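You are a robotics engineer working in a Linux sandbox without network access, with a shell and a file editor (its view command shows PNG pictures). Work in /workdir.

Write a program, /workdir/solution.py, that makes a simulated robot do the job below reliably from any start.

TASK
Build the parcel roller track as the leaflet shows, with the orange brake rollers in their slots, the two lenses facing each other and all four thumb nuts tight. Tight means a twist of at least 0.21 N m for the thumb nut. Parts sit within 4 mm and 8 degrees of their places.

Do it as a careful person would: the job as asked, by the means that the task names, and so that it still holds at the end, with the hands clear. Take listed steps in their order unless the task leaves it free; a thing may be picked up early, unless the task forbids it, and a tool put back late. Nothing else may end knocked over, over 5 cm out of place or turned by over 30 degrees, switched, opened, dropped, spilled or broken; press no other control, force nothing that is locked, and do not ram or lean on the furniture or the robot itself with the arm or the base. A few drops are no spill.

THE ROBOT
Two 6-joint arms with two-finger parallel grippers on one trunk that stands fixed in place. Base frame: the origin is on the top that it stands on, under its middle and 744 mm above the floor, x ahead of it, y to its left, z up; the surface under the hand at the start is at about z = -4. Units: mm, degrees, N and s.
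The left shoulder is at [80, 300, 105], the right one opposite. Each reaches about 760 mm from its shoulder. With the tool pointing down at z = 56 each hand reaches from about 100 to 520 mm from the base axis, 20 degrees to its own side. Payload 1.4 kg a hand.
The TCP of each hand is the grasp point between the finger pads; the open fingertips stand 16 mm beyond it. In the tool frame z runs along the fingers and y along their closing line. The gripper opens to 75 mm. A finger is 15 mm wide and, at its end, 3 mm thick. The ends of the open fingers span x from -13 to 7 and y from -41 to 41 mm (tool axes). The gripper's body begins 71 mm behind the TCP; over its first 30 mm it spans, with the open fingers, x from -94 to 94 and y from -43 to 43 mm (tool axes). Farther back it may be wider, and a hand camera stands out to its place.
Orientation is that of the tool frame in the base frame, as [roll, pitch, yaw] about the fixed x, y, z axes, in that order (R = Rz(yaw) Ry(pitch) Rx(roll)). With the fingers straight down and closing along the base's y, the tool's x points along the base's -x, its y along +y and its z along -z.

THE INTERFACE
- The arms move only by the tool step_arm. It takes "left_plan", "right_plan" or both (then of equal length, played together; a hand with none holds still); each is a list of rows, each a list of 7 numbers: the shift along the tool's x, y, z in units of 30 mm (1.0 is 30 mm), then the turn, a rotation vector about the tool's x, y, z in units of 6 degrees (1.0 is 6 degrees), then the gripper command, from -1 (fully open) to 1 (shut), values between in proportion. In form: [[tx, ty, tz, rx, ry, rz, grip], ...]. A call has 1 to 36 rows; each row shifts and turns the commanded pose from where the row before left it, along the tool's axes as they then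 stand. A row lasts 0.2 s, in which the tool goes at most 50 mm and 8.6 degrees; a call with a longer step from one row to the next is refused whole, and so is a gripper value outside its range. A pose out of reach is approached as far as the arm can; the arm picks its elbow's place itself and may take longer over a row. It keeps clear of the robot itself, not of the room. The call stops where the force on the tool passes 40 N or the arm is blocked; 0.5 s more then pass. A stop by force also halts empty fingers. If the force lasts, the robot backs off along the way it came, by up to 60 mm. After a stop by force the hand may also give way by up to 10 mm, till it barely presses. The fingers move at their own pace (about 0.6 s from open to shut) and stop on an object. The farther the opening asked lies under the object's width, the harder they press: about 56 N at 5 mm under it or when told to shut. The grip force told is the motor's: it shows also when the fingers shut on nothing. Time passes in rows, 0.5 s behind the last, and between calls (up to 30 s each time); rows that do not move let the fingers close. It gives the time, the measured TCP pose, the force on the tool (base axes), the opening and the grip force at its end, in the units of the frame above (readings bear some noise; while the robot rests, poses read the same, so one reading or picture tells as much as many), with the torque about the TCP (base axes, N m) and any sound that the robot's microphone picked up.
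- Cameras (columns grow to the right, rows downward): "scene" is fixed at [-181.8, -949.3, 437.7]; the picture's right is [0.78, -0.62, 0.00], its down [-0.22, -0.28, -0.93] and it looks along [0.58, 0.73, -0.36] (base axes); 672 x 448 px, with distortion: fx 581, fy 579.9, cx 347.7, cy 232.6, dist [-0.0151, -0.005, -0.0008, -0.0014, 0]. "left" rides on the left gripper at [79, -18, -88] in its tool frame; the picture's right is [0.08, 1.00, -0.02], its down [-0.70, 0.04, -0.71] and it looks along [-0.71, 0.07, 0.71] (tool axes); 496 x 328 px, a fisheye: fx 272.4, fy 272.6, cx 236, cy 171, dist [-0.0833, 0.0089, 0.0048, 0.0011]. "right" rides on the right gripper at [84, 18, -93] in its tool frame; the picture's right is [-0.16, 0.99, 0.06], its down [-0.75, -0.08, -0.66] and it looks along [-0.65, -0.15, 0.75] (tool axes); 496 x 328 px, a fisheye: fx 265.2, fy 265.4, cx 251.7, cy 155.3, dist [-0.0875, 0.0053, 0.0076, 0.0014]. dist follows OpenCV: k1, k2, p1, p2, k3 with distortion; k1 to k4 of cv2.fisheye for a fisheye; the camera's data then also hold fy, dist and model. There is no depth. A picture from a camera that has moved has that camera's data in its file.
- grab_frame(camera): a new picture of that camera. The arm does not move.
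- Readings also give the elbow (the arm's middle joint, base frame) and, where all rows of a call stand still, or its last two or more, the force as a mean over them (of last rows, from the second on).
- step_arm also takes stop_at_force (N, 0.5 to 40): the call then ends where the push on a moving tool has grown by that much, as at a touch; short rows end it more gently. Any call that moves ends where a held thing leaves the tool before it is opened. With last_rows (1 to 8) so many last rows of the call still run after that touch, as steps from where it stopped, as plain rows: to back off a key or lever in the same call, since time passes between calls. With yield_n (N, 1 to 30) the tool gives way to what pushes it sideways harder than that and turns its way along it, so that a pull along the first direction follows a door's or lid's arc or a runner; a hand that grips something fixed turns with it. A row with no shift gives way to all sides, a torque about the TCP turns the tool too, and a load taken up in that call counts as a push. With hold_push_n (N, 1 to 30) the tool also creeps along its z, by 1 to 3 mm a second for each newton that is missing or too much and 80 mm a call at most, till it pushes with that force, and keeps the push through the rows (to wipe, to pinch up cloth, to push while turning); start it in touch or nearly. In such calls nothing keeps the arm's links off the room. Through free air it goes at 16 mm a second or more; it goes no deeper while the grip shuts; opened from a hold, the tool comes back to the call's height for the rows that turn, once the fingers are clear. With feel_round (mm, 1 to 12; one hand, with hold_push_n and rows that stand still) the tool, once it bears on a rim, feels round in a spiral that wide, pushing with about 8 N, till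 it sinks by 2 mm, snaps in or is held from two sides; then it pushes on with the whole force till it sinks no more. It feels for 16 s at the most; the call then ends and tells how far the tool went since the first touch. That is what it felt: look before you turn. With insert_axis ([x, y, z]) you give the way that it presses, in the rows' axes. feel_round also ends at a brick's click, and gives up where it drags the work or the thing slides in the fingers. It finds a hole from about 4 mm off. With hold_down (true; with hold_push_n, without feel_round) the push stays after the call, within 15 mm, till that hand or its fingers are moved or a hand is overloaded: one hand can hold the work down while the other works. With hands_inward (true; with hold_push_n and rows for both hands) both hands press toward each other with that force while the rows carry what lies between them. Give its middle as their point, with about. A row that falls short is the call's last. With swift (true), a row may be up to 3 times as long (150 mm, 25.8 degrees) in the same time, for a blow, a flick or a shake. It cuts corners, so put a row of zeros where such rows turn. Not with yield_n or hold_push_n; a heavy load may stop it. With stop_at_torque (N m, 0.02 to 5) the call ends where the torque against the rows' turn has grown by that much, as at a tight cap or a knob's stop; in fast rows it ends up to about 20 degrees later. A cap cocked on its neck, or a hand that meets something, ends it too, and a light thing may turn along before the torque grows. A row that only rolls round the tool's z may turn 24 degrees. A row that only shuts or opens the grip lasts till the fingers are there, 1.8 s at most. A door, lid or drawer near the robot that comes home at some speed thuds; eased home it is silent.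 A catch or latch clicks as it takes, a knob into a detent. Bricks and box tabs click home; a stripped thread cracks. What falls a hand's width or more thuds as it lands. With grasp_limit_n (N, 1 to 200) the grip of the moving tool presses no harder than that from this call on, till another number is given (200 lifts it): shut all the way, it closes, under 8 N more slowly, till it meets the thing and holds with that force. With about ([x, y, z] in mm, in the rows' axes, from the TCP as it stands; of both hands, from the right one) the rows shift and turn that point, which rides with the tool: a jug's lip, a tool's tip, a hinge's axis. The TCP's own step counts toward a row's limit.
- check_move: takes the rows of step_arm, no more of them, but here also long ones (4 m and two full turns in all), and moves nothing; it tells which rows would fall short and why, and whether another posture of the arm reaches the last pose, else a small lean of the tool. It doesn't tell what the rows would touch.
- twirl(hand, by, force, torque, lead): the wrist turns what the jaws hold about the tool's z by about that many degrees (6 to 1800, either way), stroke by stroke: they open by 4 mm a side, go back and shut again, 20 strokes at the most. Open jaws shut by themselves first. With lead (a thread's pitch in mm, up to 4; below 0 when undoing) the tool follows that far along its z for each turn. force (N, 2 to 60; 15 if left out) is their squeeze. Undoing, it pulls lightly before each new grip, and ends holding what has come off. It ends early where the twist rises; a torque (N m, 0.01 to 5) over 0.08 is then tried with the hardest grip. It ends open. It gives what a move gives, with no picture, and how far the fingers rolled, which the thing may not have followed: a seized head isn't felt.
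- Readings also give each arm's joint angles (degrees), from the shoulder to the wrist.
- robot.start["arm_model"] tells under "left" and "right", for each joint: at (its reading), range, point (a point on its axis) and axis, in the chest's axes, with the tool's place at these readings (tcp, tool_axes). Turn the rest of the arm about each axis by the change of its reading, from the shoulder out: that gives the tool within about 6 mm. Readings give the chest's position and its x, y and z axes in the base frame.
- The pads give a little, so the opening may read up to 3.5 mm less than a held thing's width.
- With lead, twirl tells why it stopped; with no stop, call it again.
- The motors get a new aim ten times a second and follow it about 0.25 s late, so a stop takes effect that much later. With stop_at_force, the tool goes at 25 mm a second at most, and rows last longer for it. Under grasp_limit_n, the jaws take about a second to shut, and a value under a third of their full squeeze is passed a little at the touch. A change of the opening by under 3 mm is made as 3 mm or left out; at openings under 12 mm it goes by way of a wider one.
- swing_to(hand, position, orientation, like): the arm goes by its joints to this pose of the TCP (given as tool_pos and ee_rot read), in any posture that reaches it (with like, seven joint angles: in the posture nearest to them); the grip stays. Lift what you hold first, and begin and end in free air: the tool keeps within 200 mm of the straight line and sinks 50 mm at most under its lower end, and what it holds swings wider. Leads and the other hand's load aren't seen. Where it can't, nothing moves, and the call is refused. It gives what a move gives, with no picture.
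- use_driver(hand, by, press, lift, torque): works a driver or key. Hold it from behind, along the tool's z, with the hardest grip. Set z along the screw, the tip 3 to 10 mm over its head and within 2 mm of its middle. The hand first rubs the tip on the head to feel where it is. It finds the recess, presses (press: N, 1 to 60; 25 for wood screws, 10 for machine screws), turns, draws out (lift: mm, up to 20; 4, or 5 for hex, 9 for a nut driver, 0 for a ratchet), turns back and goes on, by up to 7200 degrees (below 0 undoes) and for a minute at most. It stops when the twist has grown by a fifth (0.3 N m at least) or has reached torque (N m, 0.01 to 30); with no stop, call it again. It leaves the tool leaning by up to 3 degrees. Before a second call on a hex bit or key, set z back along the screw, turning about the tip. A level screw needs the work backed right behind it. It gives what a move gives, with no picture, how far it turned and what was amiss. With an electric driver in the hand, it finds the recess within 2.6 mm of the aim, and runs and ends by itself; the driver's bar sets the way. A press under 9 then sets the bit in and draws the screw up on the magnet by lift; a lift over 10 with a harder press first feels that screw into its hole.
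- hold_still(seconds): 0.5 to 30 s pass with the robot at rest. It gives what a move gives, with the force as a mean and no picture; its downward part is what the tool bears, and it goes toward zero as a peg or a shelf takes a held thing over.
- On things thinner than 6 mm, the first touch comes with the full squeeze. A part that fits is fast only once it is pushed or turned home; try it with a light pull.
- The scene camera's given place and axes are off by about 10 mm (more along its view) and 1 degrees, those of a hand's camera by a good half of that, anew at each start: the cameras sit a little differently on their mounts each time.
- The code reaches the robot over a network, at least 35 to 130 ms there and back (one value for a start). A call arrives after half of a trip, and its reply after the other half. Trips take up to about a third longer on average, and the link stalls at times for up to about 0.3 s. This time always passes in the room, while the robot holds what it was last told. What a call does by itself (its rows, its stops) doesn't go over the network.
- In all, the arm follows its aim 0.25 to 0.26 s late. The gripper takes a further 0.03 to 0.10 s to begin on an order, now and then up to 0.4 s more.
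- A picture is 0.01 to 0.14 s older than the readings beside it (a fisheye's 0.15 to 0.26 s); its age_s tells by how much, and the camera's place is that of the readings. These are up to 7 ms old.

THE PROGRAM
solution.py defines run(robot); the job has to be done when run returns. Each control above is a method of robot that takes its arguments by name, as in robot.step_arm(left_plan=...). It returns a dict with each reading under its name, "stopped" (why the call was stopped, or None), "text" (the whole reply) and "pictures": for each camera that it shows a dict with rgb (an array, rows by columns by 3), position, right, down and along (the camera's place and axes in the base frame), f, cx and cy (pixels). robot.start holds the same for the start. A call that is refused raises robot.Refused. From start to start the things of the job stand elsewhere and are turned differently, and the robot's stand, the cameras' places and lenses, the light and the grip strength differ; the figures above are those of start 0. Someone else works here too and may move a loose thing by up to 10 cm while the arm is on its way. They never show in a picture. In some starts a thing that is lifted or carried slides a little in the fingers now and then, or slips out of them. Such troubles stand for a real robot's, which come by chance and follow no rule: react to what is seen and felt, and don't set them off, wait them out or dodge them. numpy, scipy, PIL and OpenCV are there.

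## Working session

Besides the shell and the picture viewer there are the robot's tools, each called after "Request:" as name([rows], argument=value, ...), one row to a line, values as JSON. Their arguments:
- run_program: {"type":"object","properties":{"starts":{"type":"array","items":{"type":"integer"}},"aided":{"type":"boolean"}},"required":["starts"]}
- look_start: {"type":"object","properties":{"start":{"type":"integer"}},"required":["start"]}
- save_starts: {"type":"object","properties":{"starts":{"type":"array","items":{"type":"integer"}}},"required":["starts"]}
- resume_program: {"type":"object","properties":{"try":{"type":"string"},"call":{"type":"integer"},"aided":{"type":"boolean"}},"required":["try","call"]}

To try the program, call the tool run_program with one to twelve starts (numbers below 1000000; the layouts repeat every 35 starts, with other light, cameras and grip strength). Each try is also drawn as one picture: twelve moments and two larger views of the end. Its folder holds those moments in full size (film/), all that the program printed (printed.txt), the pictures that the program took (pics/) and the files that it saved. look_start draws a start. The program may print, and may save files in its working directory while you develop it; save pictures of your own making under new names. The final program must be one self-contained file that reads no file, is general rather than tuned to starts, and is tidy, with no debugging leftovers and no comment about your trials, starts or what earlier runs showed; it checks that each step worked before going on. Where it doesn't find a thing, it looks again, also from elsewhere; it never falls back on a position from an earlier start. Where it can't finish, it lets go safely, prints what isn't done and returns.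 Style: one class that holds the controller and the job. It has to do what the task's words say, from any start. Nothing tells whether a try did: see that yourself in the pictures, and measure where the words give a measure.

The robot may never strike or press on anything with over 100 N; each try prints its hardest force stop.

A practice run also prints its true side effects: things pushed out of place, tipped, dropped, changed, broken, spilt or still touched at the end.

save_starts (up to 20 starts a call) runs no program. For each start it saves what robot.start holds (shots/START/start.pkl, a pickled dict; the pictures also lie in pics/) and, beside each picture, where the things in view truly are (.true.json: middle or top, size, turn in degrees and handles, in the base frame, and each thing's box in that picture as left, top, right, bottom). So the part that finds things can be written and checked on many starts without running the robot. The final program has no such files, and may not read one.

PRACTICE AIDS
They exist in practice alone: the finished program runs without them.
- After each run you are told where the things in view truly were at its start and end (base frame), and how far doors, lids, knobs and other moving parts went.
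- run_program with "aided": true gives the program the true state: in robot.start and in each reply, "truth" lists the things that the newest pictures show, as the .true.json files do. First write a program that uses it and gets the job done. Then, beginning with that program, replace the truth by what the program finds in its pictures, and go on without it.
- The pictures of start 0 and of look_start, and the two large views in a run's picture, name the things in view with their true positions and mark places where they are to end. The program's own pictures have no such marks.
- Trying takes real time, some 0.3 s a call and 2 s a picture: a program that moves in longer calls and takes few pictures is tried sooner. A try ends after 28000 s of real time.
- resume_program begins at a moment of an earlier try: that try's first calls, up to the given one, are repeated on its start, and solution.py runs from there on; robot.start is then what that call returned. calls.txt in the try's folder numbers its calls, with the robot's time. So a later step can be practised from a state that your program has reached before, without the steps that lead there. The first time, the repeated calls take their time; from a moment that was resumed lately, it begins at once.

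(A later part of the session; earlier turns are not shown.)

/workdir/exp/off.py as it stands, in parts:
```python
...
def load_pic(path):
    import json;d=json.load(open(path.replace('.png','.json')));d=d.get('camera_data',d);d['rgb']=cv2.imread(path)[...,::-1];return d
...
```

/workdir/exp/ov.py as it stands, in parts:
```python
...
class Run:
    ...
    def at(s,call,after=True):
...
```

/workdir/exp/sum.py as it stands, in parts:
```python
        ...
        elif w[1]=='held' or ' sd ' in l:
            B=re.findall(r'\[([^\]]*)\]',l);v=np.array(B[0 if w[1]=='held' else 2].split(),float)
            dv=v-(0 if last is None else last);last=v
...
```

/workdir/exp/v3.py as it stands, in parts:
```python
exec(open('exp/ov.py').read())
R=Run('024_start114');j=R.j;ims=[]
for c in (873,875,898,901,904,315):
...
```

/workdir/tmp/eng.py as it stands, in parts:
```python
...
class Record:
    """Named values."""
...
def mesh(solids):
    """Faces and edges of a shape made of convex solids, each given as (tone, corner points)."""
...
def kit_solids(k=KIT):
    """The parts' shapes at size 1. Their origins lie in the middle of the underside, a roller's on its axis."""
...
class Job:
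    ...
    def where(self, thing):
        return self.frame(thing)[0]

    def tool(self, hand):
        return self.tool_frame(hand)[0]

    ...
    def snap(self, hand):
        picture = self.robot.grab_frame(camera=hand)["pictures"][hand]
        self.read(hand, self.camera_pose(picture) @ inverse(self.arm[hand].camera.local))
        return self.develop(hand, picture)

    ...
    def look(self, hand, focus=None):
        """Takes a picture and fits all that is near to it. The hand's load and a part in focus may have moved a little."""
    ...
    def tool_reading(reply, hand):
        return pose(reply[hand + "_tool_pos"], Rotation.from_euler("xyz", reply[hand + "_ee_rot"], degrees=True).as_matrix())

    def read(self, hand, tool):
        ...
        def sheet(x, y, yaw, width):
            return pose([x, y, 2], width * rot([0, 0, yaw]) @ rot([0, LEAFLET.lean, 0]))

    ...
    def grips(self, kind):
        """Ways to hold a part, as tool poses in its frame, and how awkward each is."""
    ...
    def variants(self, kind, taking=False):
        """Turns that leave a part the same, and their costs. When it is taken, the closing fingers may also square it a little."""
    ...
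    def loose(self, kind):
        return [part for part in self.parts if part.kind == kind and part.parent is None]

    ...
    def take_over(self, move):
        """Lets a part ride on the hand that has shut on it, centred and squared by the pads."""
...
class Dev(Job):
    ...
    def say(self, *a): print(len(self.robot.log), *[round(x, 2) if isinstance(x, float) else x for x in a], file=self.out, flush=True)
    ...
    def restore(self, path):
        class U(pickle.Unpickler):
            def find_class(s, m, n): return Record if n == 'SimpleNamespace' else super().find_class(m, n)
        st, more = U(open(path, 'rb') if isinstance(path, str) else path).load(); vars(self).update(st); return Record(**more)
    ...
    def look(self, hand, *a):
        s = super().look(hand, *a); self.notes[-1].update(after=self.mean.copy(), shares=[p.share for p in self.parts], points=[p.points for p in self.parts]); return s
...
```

View /workdir/tmp/b.png

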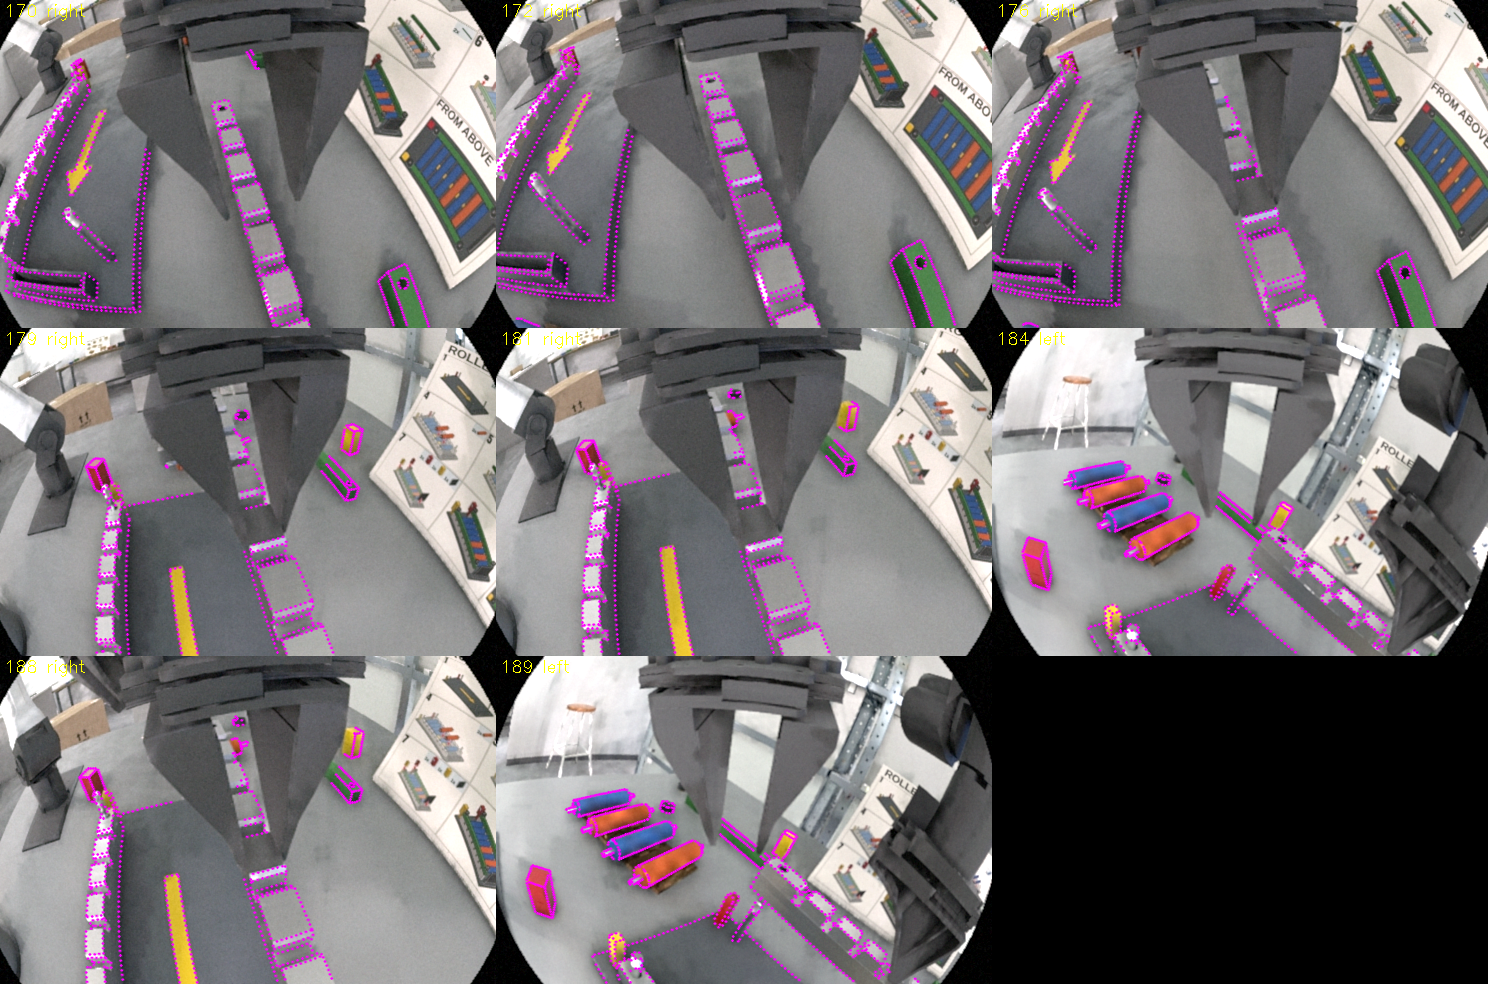

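View /workdir/tmp/a.png

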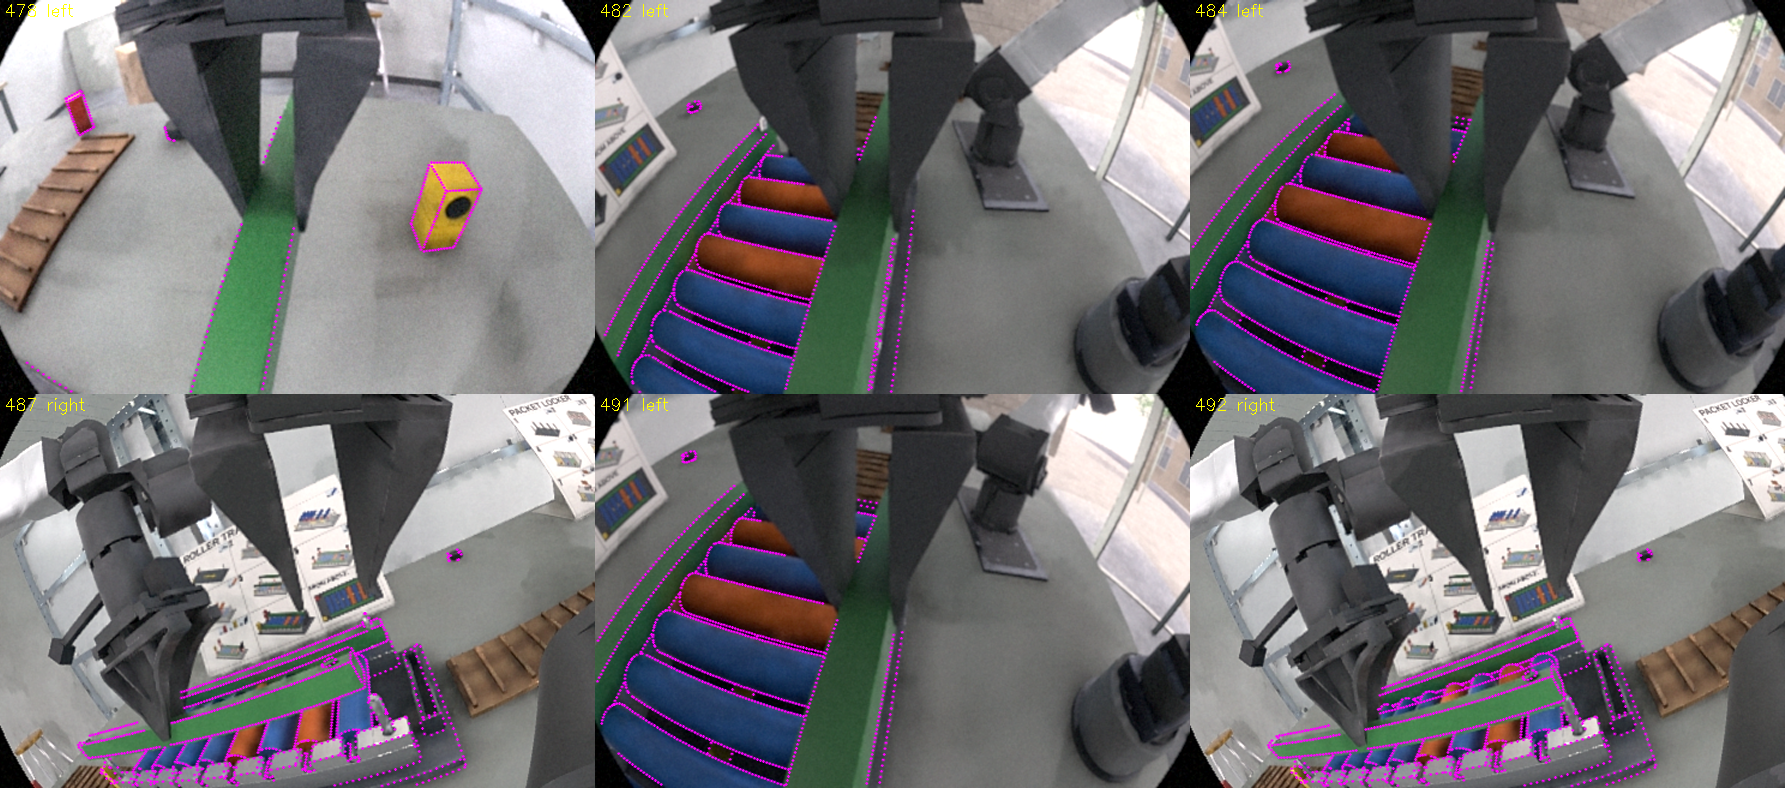

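```bash
cd /workdir; ls runs/024_start113 | grep -v cp_; awk '$1>=1415' runs/024_start113/say.txt | cut -c1-170; awk '$1>=1205' runs/024_start110/say.txt | cut -c1-170;  OMP_NUM_THREADS=1 python3 exp/ov.py 024_start113 3 1.3 1430-1454
```

```text
calls.txt
film
film.png
pics
printed.txt
rec.pkl
say.txt
solution.py
1415 sunk16 [-0.3  0.9 16.7 -0.3  0.8 16.6] sd 0.6 sh [0.84 0.55] [ 0.  -0.5  0.9  0.8 -0.  -0.6] [ 0.   0.1 -0.1] [0.4, -1.2, -0.2]
1418 down [-0.7  0.5  0.9 -0.7  0.5  0.9] sd 0.6 sh [0.88 0.55] [ 0.  -0.5  0.9  0.7  0.  -0.6] [ 0.   0.1 -0.1] [0.1, -0.2, 2.6]
1421 after 0 0.85 [-0.64 -0.07  0.94 -0.43  0.21  0.5 ] base [ 0.55  0.5   0.    0.    0.   -1.15]
1421 == stop right 0.79 [ 0.  0. -1.] [-0.    0.   68.27] [  75.63 -541.37] to [186.   0.] True t 3138.9
1431 at grip 0.73 [-0.13  0.69 -0.23  0.36 -0.03  0.12]
1432 width 7.8 8.44
1434 held 0.75 [ 0.8   0.11 -0.03  0.03 -0.47  0.19]
1437 hover [-2.2 -0.4 49.7 -2.2 -0.5 49.9] sd 0.7 sh [0.64 0.6 ] [ 0.7  0.1 -0.1  0.  -0.4  0.2] [ 0.1 -0.   0. ] [-1.9, -1.2, -1.9]
1439 near [ 0.7  0.4 31.3  0.7  0.1 32. ] sd 0.7 sh [0.65 0.56] [ 0.8  0.1 -0.1 -0.  -0.5  0.2] [ 0.1 -0.   0. ] [-0.1, -0.3, -0.9]
1443 set [ 0.4 -0.  25.5  0.4  0.1 23.7] sd 0.9 sh [0.72 0.55] [ 0.8  0.  -0.2 -0.1 -0.5  0.2] [ 0.1 -0.   0. ] [-0.8, -0.1, -1.5]
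1444 in [-0.7 -0.3 21.6 -0.7 -0.3 17.7] sd 1.0 sh [0.72 0.55] [ 0.8  0.  -0.2 -0.1 -0.5  0.2] [ 0.1 -0.   0. ] [-0.4, -0.3, -2.1]
1446 sunk14 [16.7 -7.6 -4.5 15.1 -5.3 14.6] sd 3.3 sh [0.53 0.57] [ 17.9  -3.  -11.   -8.7 -12.1   0.8] [0.1 0.  0. ] [0.9, 0.4, -0.3]
1449 down [ 6.7 -1.4 -2.2  6.6 -1.9  1.2] sd 1.8 sh [0.46 0.  ] [ 18.9  -3.7 -12.1  -8.9 -12.8   0.3] [0.1 0.3 0.2] [0.8, 0.4, 2.4]
1452 after 0 0.63 [ 1.32 -0.31  1.51  0.41  0.99  2.06] base [ 0.21  0.81  0.    0.    0.   -1.06]
1454 real 6024.94 cpu 253.51
1205 near [ 1.2  1.1 30.7  1.2  1.  31.4] sd 0.7 sh [0.63 0.6 ] [ 0.9 -0.8  1.4 -0.6 -1.1 -0.2] [-0.   0.5 -0.1] [1.4, 0.3, -0.2]
1207 set [-0.5 -0.3 24.8 -0.6  0.3 23.5] sd 0.7 sh [0.71 0.58] [ 0.8 -0.8  1.6 -0.6 -1.2 -0.1] [-0.   0.5 -0.1] [-0.6, -0.1, -0.6]
1208 in [-0.8  0.3 17.7 -0.9  0.4 14.5] sd 0.9 sh [0.71 0.58] [ 0.8 -0.8  1.6 -0.6 -1.2 -0.1] [-0.   0.5 -0.1] [-0.5, -0.4, -0.7]
1210 sunk12 [ 1.1  0.2 13.3  1.2 -0.4 13.2] sd 0.8 sh [0.7 0. ] [ 0.5 -0.7  1.6 -0.6 -1.  -0.1] [-0.   0.5 -0.1] [0.3, 0.6, 0.5]
1213 down [ 1.4 -0.4  2.8  1.4 -0.1  3.1] sd 0.8 sh [0.71 0.45] [ 0.3 -0.6  1.6 -0.5 -0.9 -0.1] [-0.1  0.5 -0.1] [0.7, 0.1, 0.6]
1216 down [ 2.  -0.   2.6  2.  -0.4  3.1] sd 0.9 sh [0.71 0.5 ] [ 0.1 -0.5  1.5 -0.4 -0.8 -0.1] [-0.1  0.5 -0.1] [0.1, -1.0, 2.9]
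1219 down [ 1.6 -0.6  2.3  1.7 -0.8  2.8] sd 0.9 sh [0.73 0.49] [-0.2 -0.5  1.5 -0.4 -0.6 -0.1] [-0.1  0.5 -0.1] [-0.7, -0.1, -0.7]
1221 near [-0.5 -0.7 25.7 -0.5 -0.6 26.7] sd 0.7 sh [0.76 0.58] [ 0.6 -0.5  1.8 -0.4 -1.2 -0. ] [-0.1  0.6 -0.1] [-1.7, 0.1, -2.1]
1230 set [-0.8 -0.  23.9 -0.9  0.4 24.7] sd 1.0 sh [0.72 0.62] [ 0.8 -0.5  1.9 -0.4 -1.3  0. ] [-0.1  0.6 -0.1] [0.2, 0.2, -1.4]
1231 in [ 0.4 -0.4 17.7  0.4  0.1 17.1] sd 1.1 sh [0.72 0.62] [ 0.8 -0.5  1.9 -0.4 -1.3  0. ] [-0.1  0.6 -0.1] [0.2, -0.3, 0.0]
1233 sunk12 [ 1.5 -0.  14.1  1.5  0.1 14.3] sd 0.8 sh [0.67 0.51] [ 0.4 -0.6  1.8 -0.5 -1.1  0. ] [-0.1  0.6 -0.1] [1.3, 0.7, 0.1]
1236 down [ 1.4 -0.6  2.9  1.4 -0.9  3.6] sd 0.8 sh [0.72 0.55] [ 0.3 -0.5  1.7 -0.4 -1.   0. ] [-0.1  0.6 -0.1] [1.4, 0.7, 0.7]
1239 down [ 1.8 -0.5  2.7  1.8 -0.4  3.2] sd 0.9 sh [0.73 0.46] [ 0.  -0.5  1.7 -0.4 -0.9 -0. ] [-0.1  0.6 -0.1] [0.8, 0.0, 1.5]
1242 down [ 1.7 -0.4  2.6  1.7 -0.8  3.2] sd 0.9 sh [0.71 0.51] [-0.2 -0.4  1.6 -0.3 -0.8 -0. ] [-0.1  0.6 -0.1] [-0.2, 0.1, 0.9]
1244 near [-0.6  0.5 24.2 -0.8  1.5 25.1] sd 0.7 sh [0.58 0.57] [ 0.8 -0.5  1.8 -0.4 -1.4  0. ] [-0.1  0.6 -0.1] [-2.6, 0.2, -1.8]
1247 watch2 [-1.8  0.  24.6 -1.9  0.8 24. ] sd 0.4 sh [0.76 0.6 ] [-0.1 -0.8  1.6 -0.5 -0.5 -0.1] [ 0.6  0.5 -0.7] [-1.4, 0.0, -2.0]
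1253 set [ 1.  -0.2 23.7  1.  -0.2 23.1] sd 0.6 sh [0.75 0.61] [-0.2 -1.1  1.5 -0.6 -0.2 -0.1] [ 0.8  0.4 -0.9] [-0.7, -1.1, -1.1]
1254 in [ 0.6 -0.2 17.2  0.6 -0.2 14.9] sd 0.8 sh [0.75 0.61] [-0.2 -1.1  1.5 -0.6 -0.2 -0.1] [ 0.8  0.4 -0.9] [0.3, -1.0, -1.4]
1257 sunk12 [ 1.8 -0.3 12.2  1.8 -0.3 12.2] sd 0.4 sh [0.86 0.56] [-0.8 -1.1  1.8 -0.3  0.  -0.3] [ 0.9  0.2 -1. ] [-0.2, -0.6, -1.0]
1260 down [ 0.6 -1.2  2.3  0.6 -1.2  2.2] sd 0.6 sh [0.68 0.46] [-0.8 -1.   1.6 -0.2  0.1 -0.3] [ 0.9  0.3 -0.9] [-0.7, -0.1, 2.0]
1263 after 2 0.84 [ 0.49 -0.14  1.22 -0.18 -0.    0.09] base [ -5.4  -12.97   0.     0.     0.     2.94]
1267 real 4764.2 cpu 228.34
```

View /workdir/tmp/a.png

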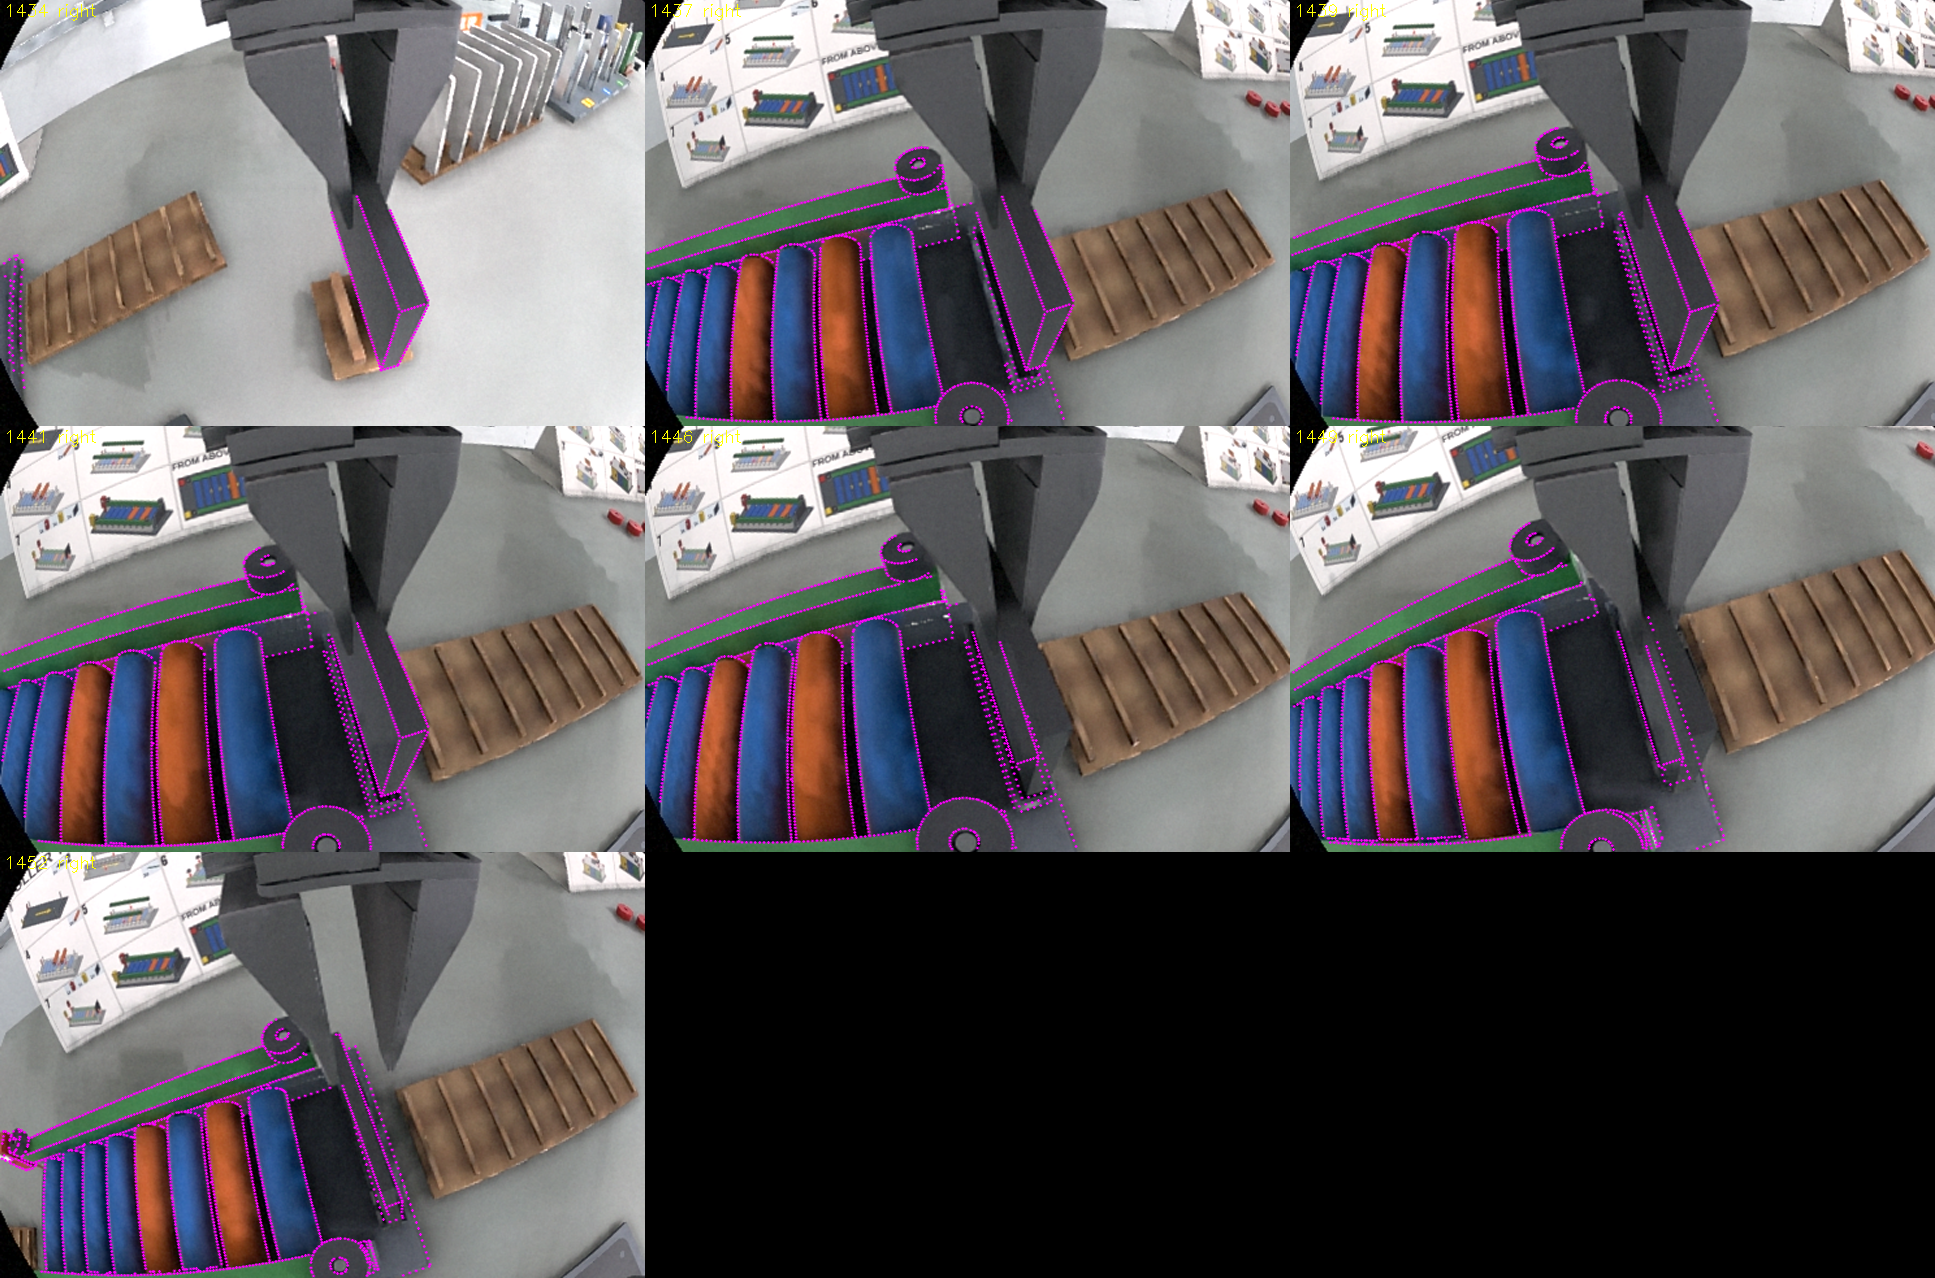

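```bash
cd /workdir; cat > exp/rp.py <<'E'
# open-loop replay of the estimator over one carried part: episodes(run) / replay(run, call0)
exec(open('exp/ov.py').read())
import re
def episodes(run):
    L=open(f'runs/{run}/say.txt').read().splitlines();E=[]
    for l in L:
        w=l.split()
        if len(w)>2 and w[1]=='==':
            B=re.findall(r'\[([^\]]*)\]',l);E.append(Record(run=run,call=int(w[0]),kind=w[2],hand=w[3],shut=None,end=None,at=np.array(B[2].split(),float) if len(B)>2 else None))
        elif E and w[1]=='width': E[-1].shut=int(w[0])
        elif E and E[-1].end is None and w[1] in('after','TROUBLE'): E[-1].end=int(w[0])-3
    return [e for e in E if e.shut and e.end]
RUNS={}
def replay(e,hook=None,most=90):
    R=RUNS.get(e.run) or RUNS.setdefault(e.run,Run(e.run));j=R.j
    j.restore(glob.glob(f'runs/{e.run}/cp_{e.call:04d}_*.pkl')[0]);j.meshes={k:mesh(v) for k,v in kit_solids().items()}
    for p in j.parts: p.mesh=j.meshes[p.kind]
    part=min(j.loose(e.kind),key=lambda p:np.linalg.norm(j.where(p)[:2,3]-e.at));pics={n['call']:R.pics[k-len(R.snaps)] for k,n in enumerate(R.snaps)}
    for c in range(e.call+1,min(e.end,e.shut+most)+1):
        name,a,r=R.r['log'][c-1];j.call=c
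        if name=='grab_frame':
            h=a['camera'];j.robot.grab_frame=lambda camera:dict(pictures={h:load_pic(pics[c])})
            if not(hook and c>e.shut and hook(j,h,part)): j.last=Job.look(j,h,part if c<e.shut else None)
            yield c,h,j,part
        elif isinstance(r,dict):
            for h,arm in j.arm.items(): arm.width=r[h+'_width'];j.read(h,j.tool_reading(r,h))
            if c==e.shut:
                G=j.grips(e.kind)[0];T=j.where(part)@j.variants(e.kind,True)[0][:,None]@G;d=np.linalg.norm((T-j.tool(e.hand))[...,:3,:3],axis=(2,3))
                j.take_over(Record(part=part,hand=e.hand,grip=G[np.unravel_index(d.argmin(),d.shape)[1]]))
E
cat > exp/v5.py <<'E'
exec(open('exp/rp.py').read())
for run,call in (('024_start113',1421),('024_start114',1829),('024_start113',468)):
    e=min(episodes(run),key=lambda e:abs(e.call-call));first=True
    for c,h,j,part in replay(e,most=16):
        if first: first=False;j.report=lambda shot,t,line,share,g,sup:t is part and print('     ',len(sup),round(share,2),(g[:7]@g[:7]).round(1),g[7:],j.mean[t.delta])
        print(c,h,part.share,j.mean[part.delta])
E
OMP_NUM_THREADS=1 python3 exp/v5.py
```

```text
1426 right 0.762823902391046 [-7.12  9.5   1.88  0.    0.   -3.64]
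      173 0.73 1.4 [1.03 0.06 0.08] [-7.12  9.5   1.88  0.    0.   -3.64]
      168 0.75 0.8 [ 0.77 -0.13  0.07] [-7.49  8.56  1.88  0.    0.   -2.62]
      170 0.75 0.9 [ 0.67 -0.12  0.11] [-7.26  8.96  2.02  0.    0.   -2.63]
1428 right 0.7329636793800425 [-7.12  9.49  1.85  0.    0.   -3.6 ]
      175 0.75 0.4 [0.   0.03 0.02] [ 1.12  0.41  0.07  0.3  -0.81 -0.06]
      176 0.75 0.1 [-0.11  0.01  0.  ] [ 0.97  0.48  1.76  0.04 -0.68  0.54]
      174 0.75 0.0 [-0.14  0.    0.  ] [ 1.5   0.46  1.87 -0.11 -1.31  0.15]
1434 right 0.7542229647437207 [ 0.78  0.1  -0.06  0.03 -0.45  0.19]
      174 0.64 0.2 [-0.08  0.06 -0.08] [ 0.78  0.11 -0.07  0.03 -0.46  0.19]
      177 0.63 0.0 [-0.35  0.   -0.  ] [-0.74 -0.21 -0.49 -0.28  0.69  0.13]
      177 0.64 0.0 [-0.51 -0.    0.  ] [-0.44  0.16  2.14 -0.48  0.12  0.38]
1437 right 0.6394573130794058 [ 0.73  0.1  -0.17  0.01 -0.43  0.24]
      174 0.65 0.1 [-0.4   0.01  0.  ] [ 0.73  0.1  -0.17  0.02 -0.43  0.24]
      176 0.64 0.1 [-0.25  0.02 -0.  ] [-0.73 -0.19  0.37 -0.32  0.3   0.16]
      172 0.65 0.1 [-0.12  0.01 -0.  ] [ 1.05 -0.79  2.62 -0.64 -1.23 -0.52]
1439 right 0.6466040887380176 [ 0.77  0.08 -0.08 -0.02 -0.48  0.23]
      174 0.72 0.2 [-0.16 -0.19  0.01] [ 0.77  0.08 -0.08 -0.02 -0.48  0.23]
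      175 0.71 0.0 [-0.19 -0.03  0.01] [-0.54 -0.37  1.91 -0.47 -0.02 -0.33]
      175 0.7 0.0 [-0.24 -0.01  0.  ] [-0.47 -0.25  2.01 -0.37 -0.39 -0.51]
1441 right 0.7225457719954002 [ 0.75 -0.01 -0.2  -0.08 -0.47  0.24]
      117 0.41 9.5 [-1.62 -0.33  0.57] [0.3  0.11 0.59 0.05 0.32 0.35]
      125 0.4 1.3 [-0.42  0.12 -0.03] [-3.35  0.79  0.75  0.66  2.05 -0.48]
      111 0.54 37.3 [-0.87  0.32 -0.1 ] [  2.44   3.5  -15.24  -2.46  -8.23   0.43]
1446 right 0.5431369716242309 [  1.82   1.91 -13.26  -4.52  -8.98   0.71]
1833 right 0.6669016221908571 [ 4.19  1.95  0.37  0.    0.   -4.11]
      190 0.59 3.9 [1.04 0.04 0.2 ] [ 4.21  1.99  0.38  0.    0.   -4.09]
      191 0.6 1.0 [ 1.04 -0.14  0.02] [ 5.18  1.98  0.41  0.    0.   -3.9 ]
      191 0.6 0.8 [ 1.08 -0.15  0.  ] [ 5.21  1.99  0.54  0.    0.   -3.9 ]
1835 right 0.5873120298916844 [ 4.23  2.04  0.4   0.    0.   -4.09]
      160 0.84 1.1 [-0.03  0.01  0.05] [ 1.09  0.15  0.32  0.15 -0.35 -0.04]
      161 0.84 0.2 [-0.08  0.01  0.01] [ 1.69  0.34  0.18  0.22 -0.56  0.13]
      156 0.87 0.1 [0.08 0.03 0.  ] [ 4.81 -0.08 -1.75 -0.05 -2.06  0.45]
1839 right 0.8423113894885855 [ 1.11  0.01  0.06  0.09 -0.33 -0.16]
      155 0.5 1.0 [ 0.01 -0.27  0.09] [ 1.11  0.03  0.07  0.1  -0.33 -0.15]
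      151 0.62 6.4 [ 1.12 -0.24  0.06] [ 1.24 -0.93  0.47 -0.75 -0.47 -0.04]
      153 0.24 7.4 [ 0.81 -0.11  0.01] [ 1.15 -3.2  -6.26 -0.37 -6.55 -4.8 ]
1842 right 0.6161665281169215 [ 1.39 -3.51  1.34 -2.61 -0.69 -0.27]
      109 0.47 2.4 [ 0.6   0.17 -0.07] [ 1.4  -3.51  1.33 -2.61 -0.69 -0.27]
      153 0.68 4.9 [-0.29  0.22 -0.06] [ 0.83 -1.28 -0.22 -0.92  0.04 -0.11]
      163 0.57 1.8 [-0.72  0.06 -0.01] [ 0.95  1.44  0.45  1.23 -0.84 -0.5 ]
1844 right 0.682784611934865 [ 1.21 -0.47 -0.07 -0.33 -0.39 -0.09]
      156 0.71 0.2 [-0.29  0.17 -0.03] [ 1.22 -0.48 -0.08 -0.33 -0.39 -0.09]
      165 0.51 3.4 [ 0.28  0.17 -0.05] [-1.14  1.94 -0.29  1.52  1.22 -0.31]
      174 0.51 3.8 [-0.4   0.07 -0.  ] [-9.54  1.43  7.96  0.4   5.29 -1.36]
1847 right 0.7112212461561037 [ 1.21 -0.42 -0.06 -0.33 -0.38 -0.03]
      107 0.59 0.0 [-0.25  0.04 -0.03] [ 1.22 -0.42 -0.05 -0.33 -0.38 -0.03]
      135 0.64 20.9 [ 0.5   0.14 -0.06] [-15.71  -0.48   5.26  -1.12   9.96  -1.59]
      133 0.67 4.0 [ 0.28  0.02 -0.01] [-13.99  -1.75   7.57  -2.27   9.01  -1.2 ]
1850 right 0.5942782671061547 [ 1.15 -0.41 -0.02 -0.32 -0.35 -0.05]
      105 0.58 0.2 [-0.39  0.17 -0.06] [ 1.15 -0.41 -0.02 -0.32 -0.35 -0.06]
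      131 0.75 24.4 [ 0.71  0.13 -0.01] [-8.53 -1.19  9.66 -2.22  4.26 -0.44]
      137 0.69 4.4 [ 0.45 -0.03 -0.  ] [-14.92  -2.8    8.26  -3.48   8.45  -0.98]
1852 right 0.7491012027651086 [-8.76 -2.    9.79 -2.61  4.3  -0.72]
467 left 0.9472139972677996 [ 1.7  -0.45  0.    0.    0.    0.19]
      152 0.52 3.9 [-0.12  0.3   0.14] [ 1.68 -0.41  0.    0.    0.    0.19]
      155 0.47 1.6 [ 2.2   0.05 -0.14] [1.6  0.63 0.   0.   0.   0.53]
      153 0.49 2.3 [ 1.61 -0.03  0.03] [2.18 0.85 0.   0.   0.   0.37]
469 left 0.5220601205887988 [ 1.69 -0.4   0.    0.    0.    0.19]
      96 0.63 1.0 [0.39 0.08 0.01] [ 0.43  0.72 -1.18  0.34 -0.87 -0.67]
      97 0.63 0.4 [0.21 0.06 0.01] [ 0.19  0.45 -0.09  0.52 -0.4  -0.29]
      69 0.95 12.4 [0.6  0.12 0.01] [ 3.21  4.88 -3.28  9.72 -1.21 -0.1 ]
478 left 0.9529569340048017 [ 0.43  4.8  -2.4  11.03 -0.77 -0.27]
      69 0.62 2.1 [0.45 0.48 0.1 ] [ 0.43  4.78 -2.47 11.01 -0.77 -0.29]
      88 0.76 10.9 [-0.04 -0.04  0.02] [-0.27  2.65  8.9  17.33  0.31  0.14]
      95 0.76 10.3 [-0.01 -0.09 -0.  ] [ 1.91  1.19 -2.54  0.53  1.57  0.81]
482 left 0.7561235739207358 [ 0.23  2.87  7.35 16.95  1.93  0.69]
      89 0.95 6.4 [-0.16 -0.14  0.03] [ 0.23  2.86  7.36 16.96  1.93  0.69]
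484 left 0.948913863377173 [ 3.05  2.17  9.06 16.88  1.25 -0.05]
      301 0.53 35.6 [-4.36 -0.32 -1.69] [-1.15  2.22  6.4  15.72  0.58 -0.21]
487 right 0.5266482414753991 [-1.22  2.3   6.21 15.87  0.42 -0.28]
      89 0.91 2.8 [-0.41 -0.2   0.07] [-1.22  2.27  6.24 15.85  0.41 -0.29]
491 left 0.9113802285655285 [-1.22  2.23  6.49 16.01  0.35 -0.17]
      306 0.49 12.8 [-4.12 -0.31 -1.39] [-0.99  1.87  5.51 14.53  0.53 -0.15]
492 right 0.4887118645768642 [-1.01  1.87  5.45 14.52  0.54 -0.16]
```

```bash
cd /workdir; cat > exp/v6.py <<'E'
exec(open('exp/ov.py').read())
R=Run('024_start113');j=R.j;ims=[]
for c in (469,478,484):
    sh=R.at(c);row=60
    g=sh.colours[3][row];xs=np.flatnonzero(g>.3);print(c)
    for x in range(xs[0]-6,xs[0]+14,2): print('  ',x,sh.rgb[row,x].round(),g[x].round(2),sh.chroma[row,x].round())
    im=np.clip(sh.rgb[...,::-1]*1.7,0,255).astype(np.uint8)[0:160,170:370];m=np.dstack([sh.colours[3]*255]*3).astype(np.uint8)[0:160,170:370]
    ims+=[cv2.resize(a,None,fx=2.5,fy=2.5) for a in (im,m)]
sheet(ims[::2]+ims[1::2],3)
E
OMP_NUM_THREADS=1 python3 exp/v6.py
```

```text
469
   255 [27. 29. 28.] 0.0 2.0
   257 [34. 38. 34.] 0.1 5.0
   259 [39. 46. 42.] 0.29 7.0
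   261 [40. 48. 40.] 0.33 8.0
   263 [35. 48. 35.] 0.74 13.0
   265 [34. 63. 37.] 1.0 28.0
   267 [31. 70. 38.] 1.0 38.0
   269 [29. 69. 35.] 1.0 40.0
   271 [27. 65. 34.] 1.0 39.0
   273 [32. 70. 39.] 1.0 38.0
478
   253 [84. 85. 83.] 0.0 2.0
   255 [85. 88. 86.] 0.0 2.0
   257 [75. 79. 76.] 0.0 4.0
   259 [49. 57. 49.] 0.3 9.0
   261 [42. 58. 49.] 0.71 14.0
   263 [48. 60. 49.] 0.7 13.0
   265 [43. 56. 45.] 0.7 13.0
   267 [38. 57. 41.] 0.87 20.0
   269 [27. 58. 32.] 1.0 30.0
   271 [26. 63. 34.] 1.0 37.0
484
   251 [91. 92. 95.] 0.0 4.0
   253 [85. 86. 95.] 0.0 9.0
   255 [66. 70. 73.] 0.0 8.0
   257 [75. 90. 82.] 0.42 15.0
   259 [ 92. 123.  99.] 0.73 29.0
   261 [ 94. 129. 100.] 0.78 34.0
   263 [ 94. 129. 100.] 0.78 34.0
   265 [ 91. 127. 100.] 0.81 36.0
   267 [ 81. 127.  88.] 0.93 44.0
   269 [ 51. 101.  57.] 1.0 49.0
```

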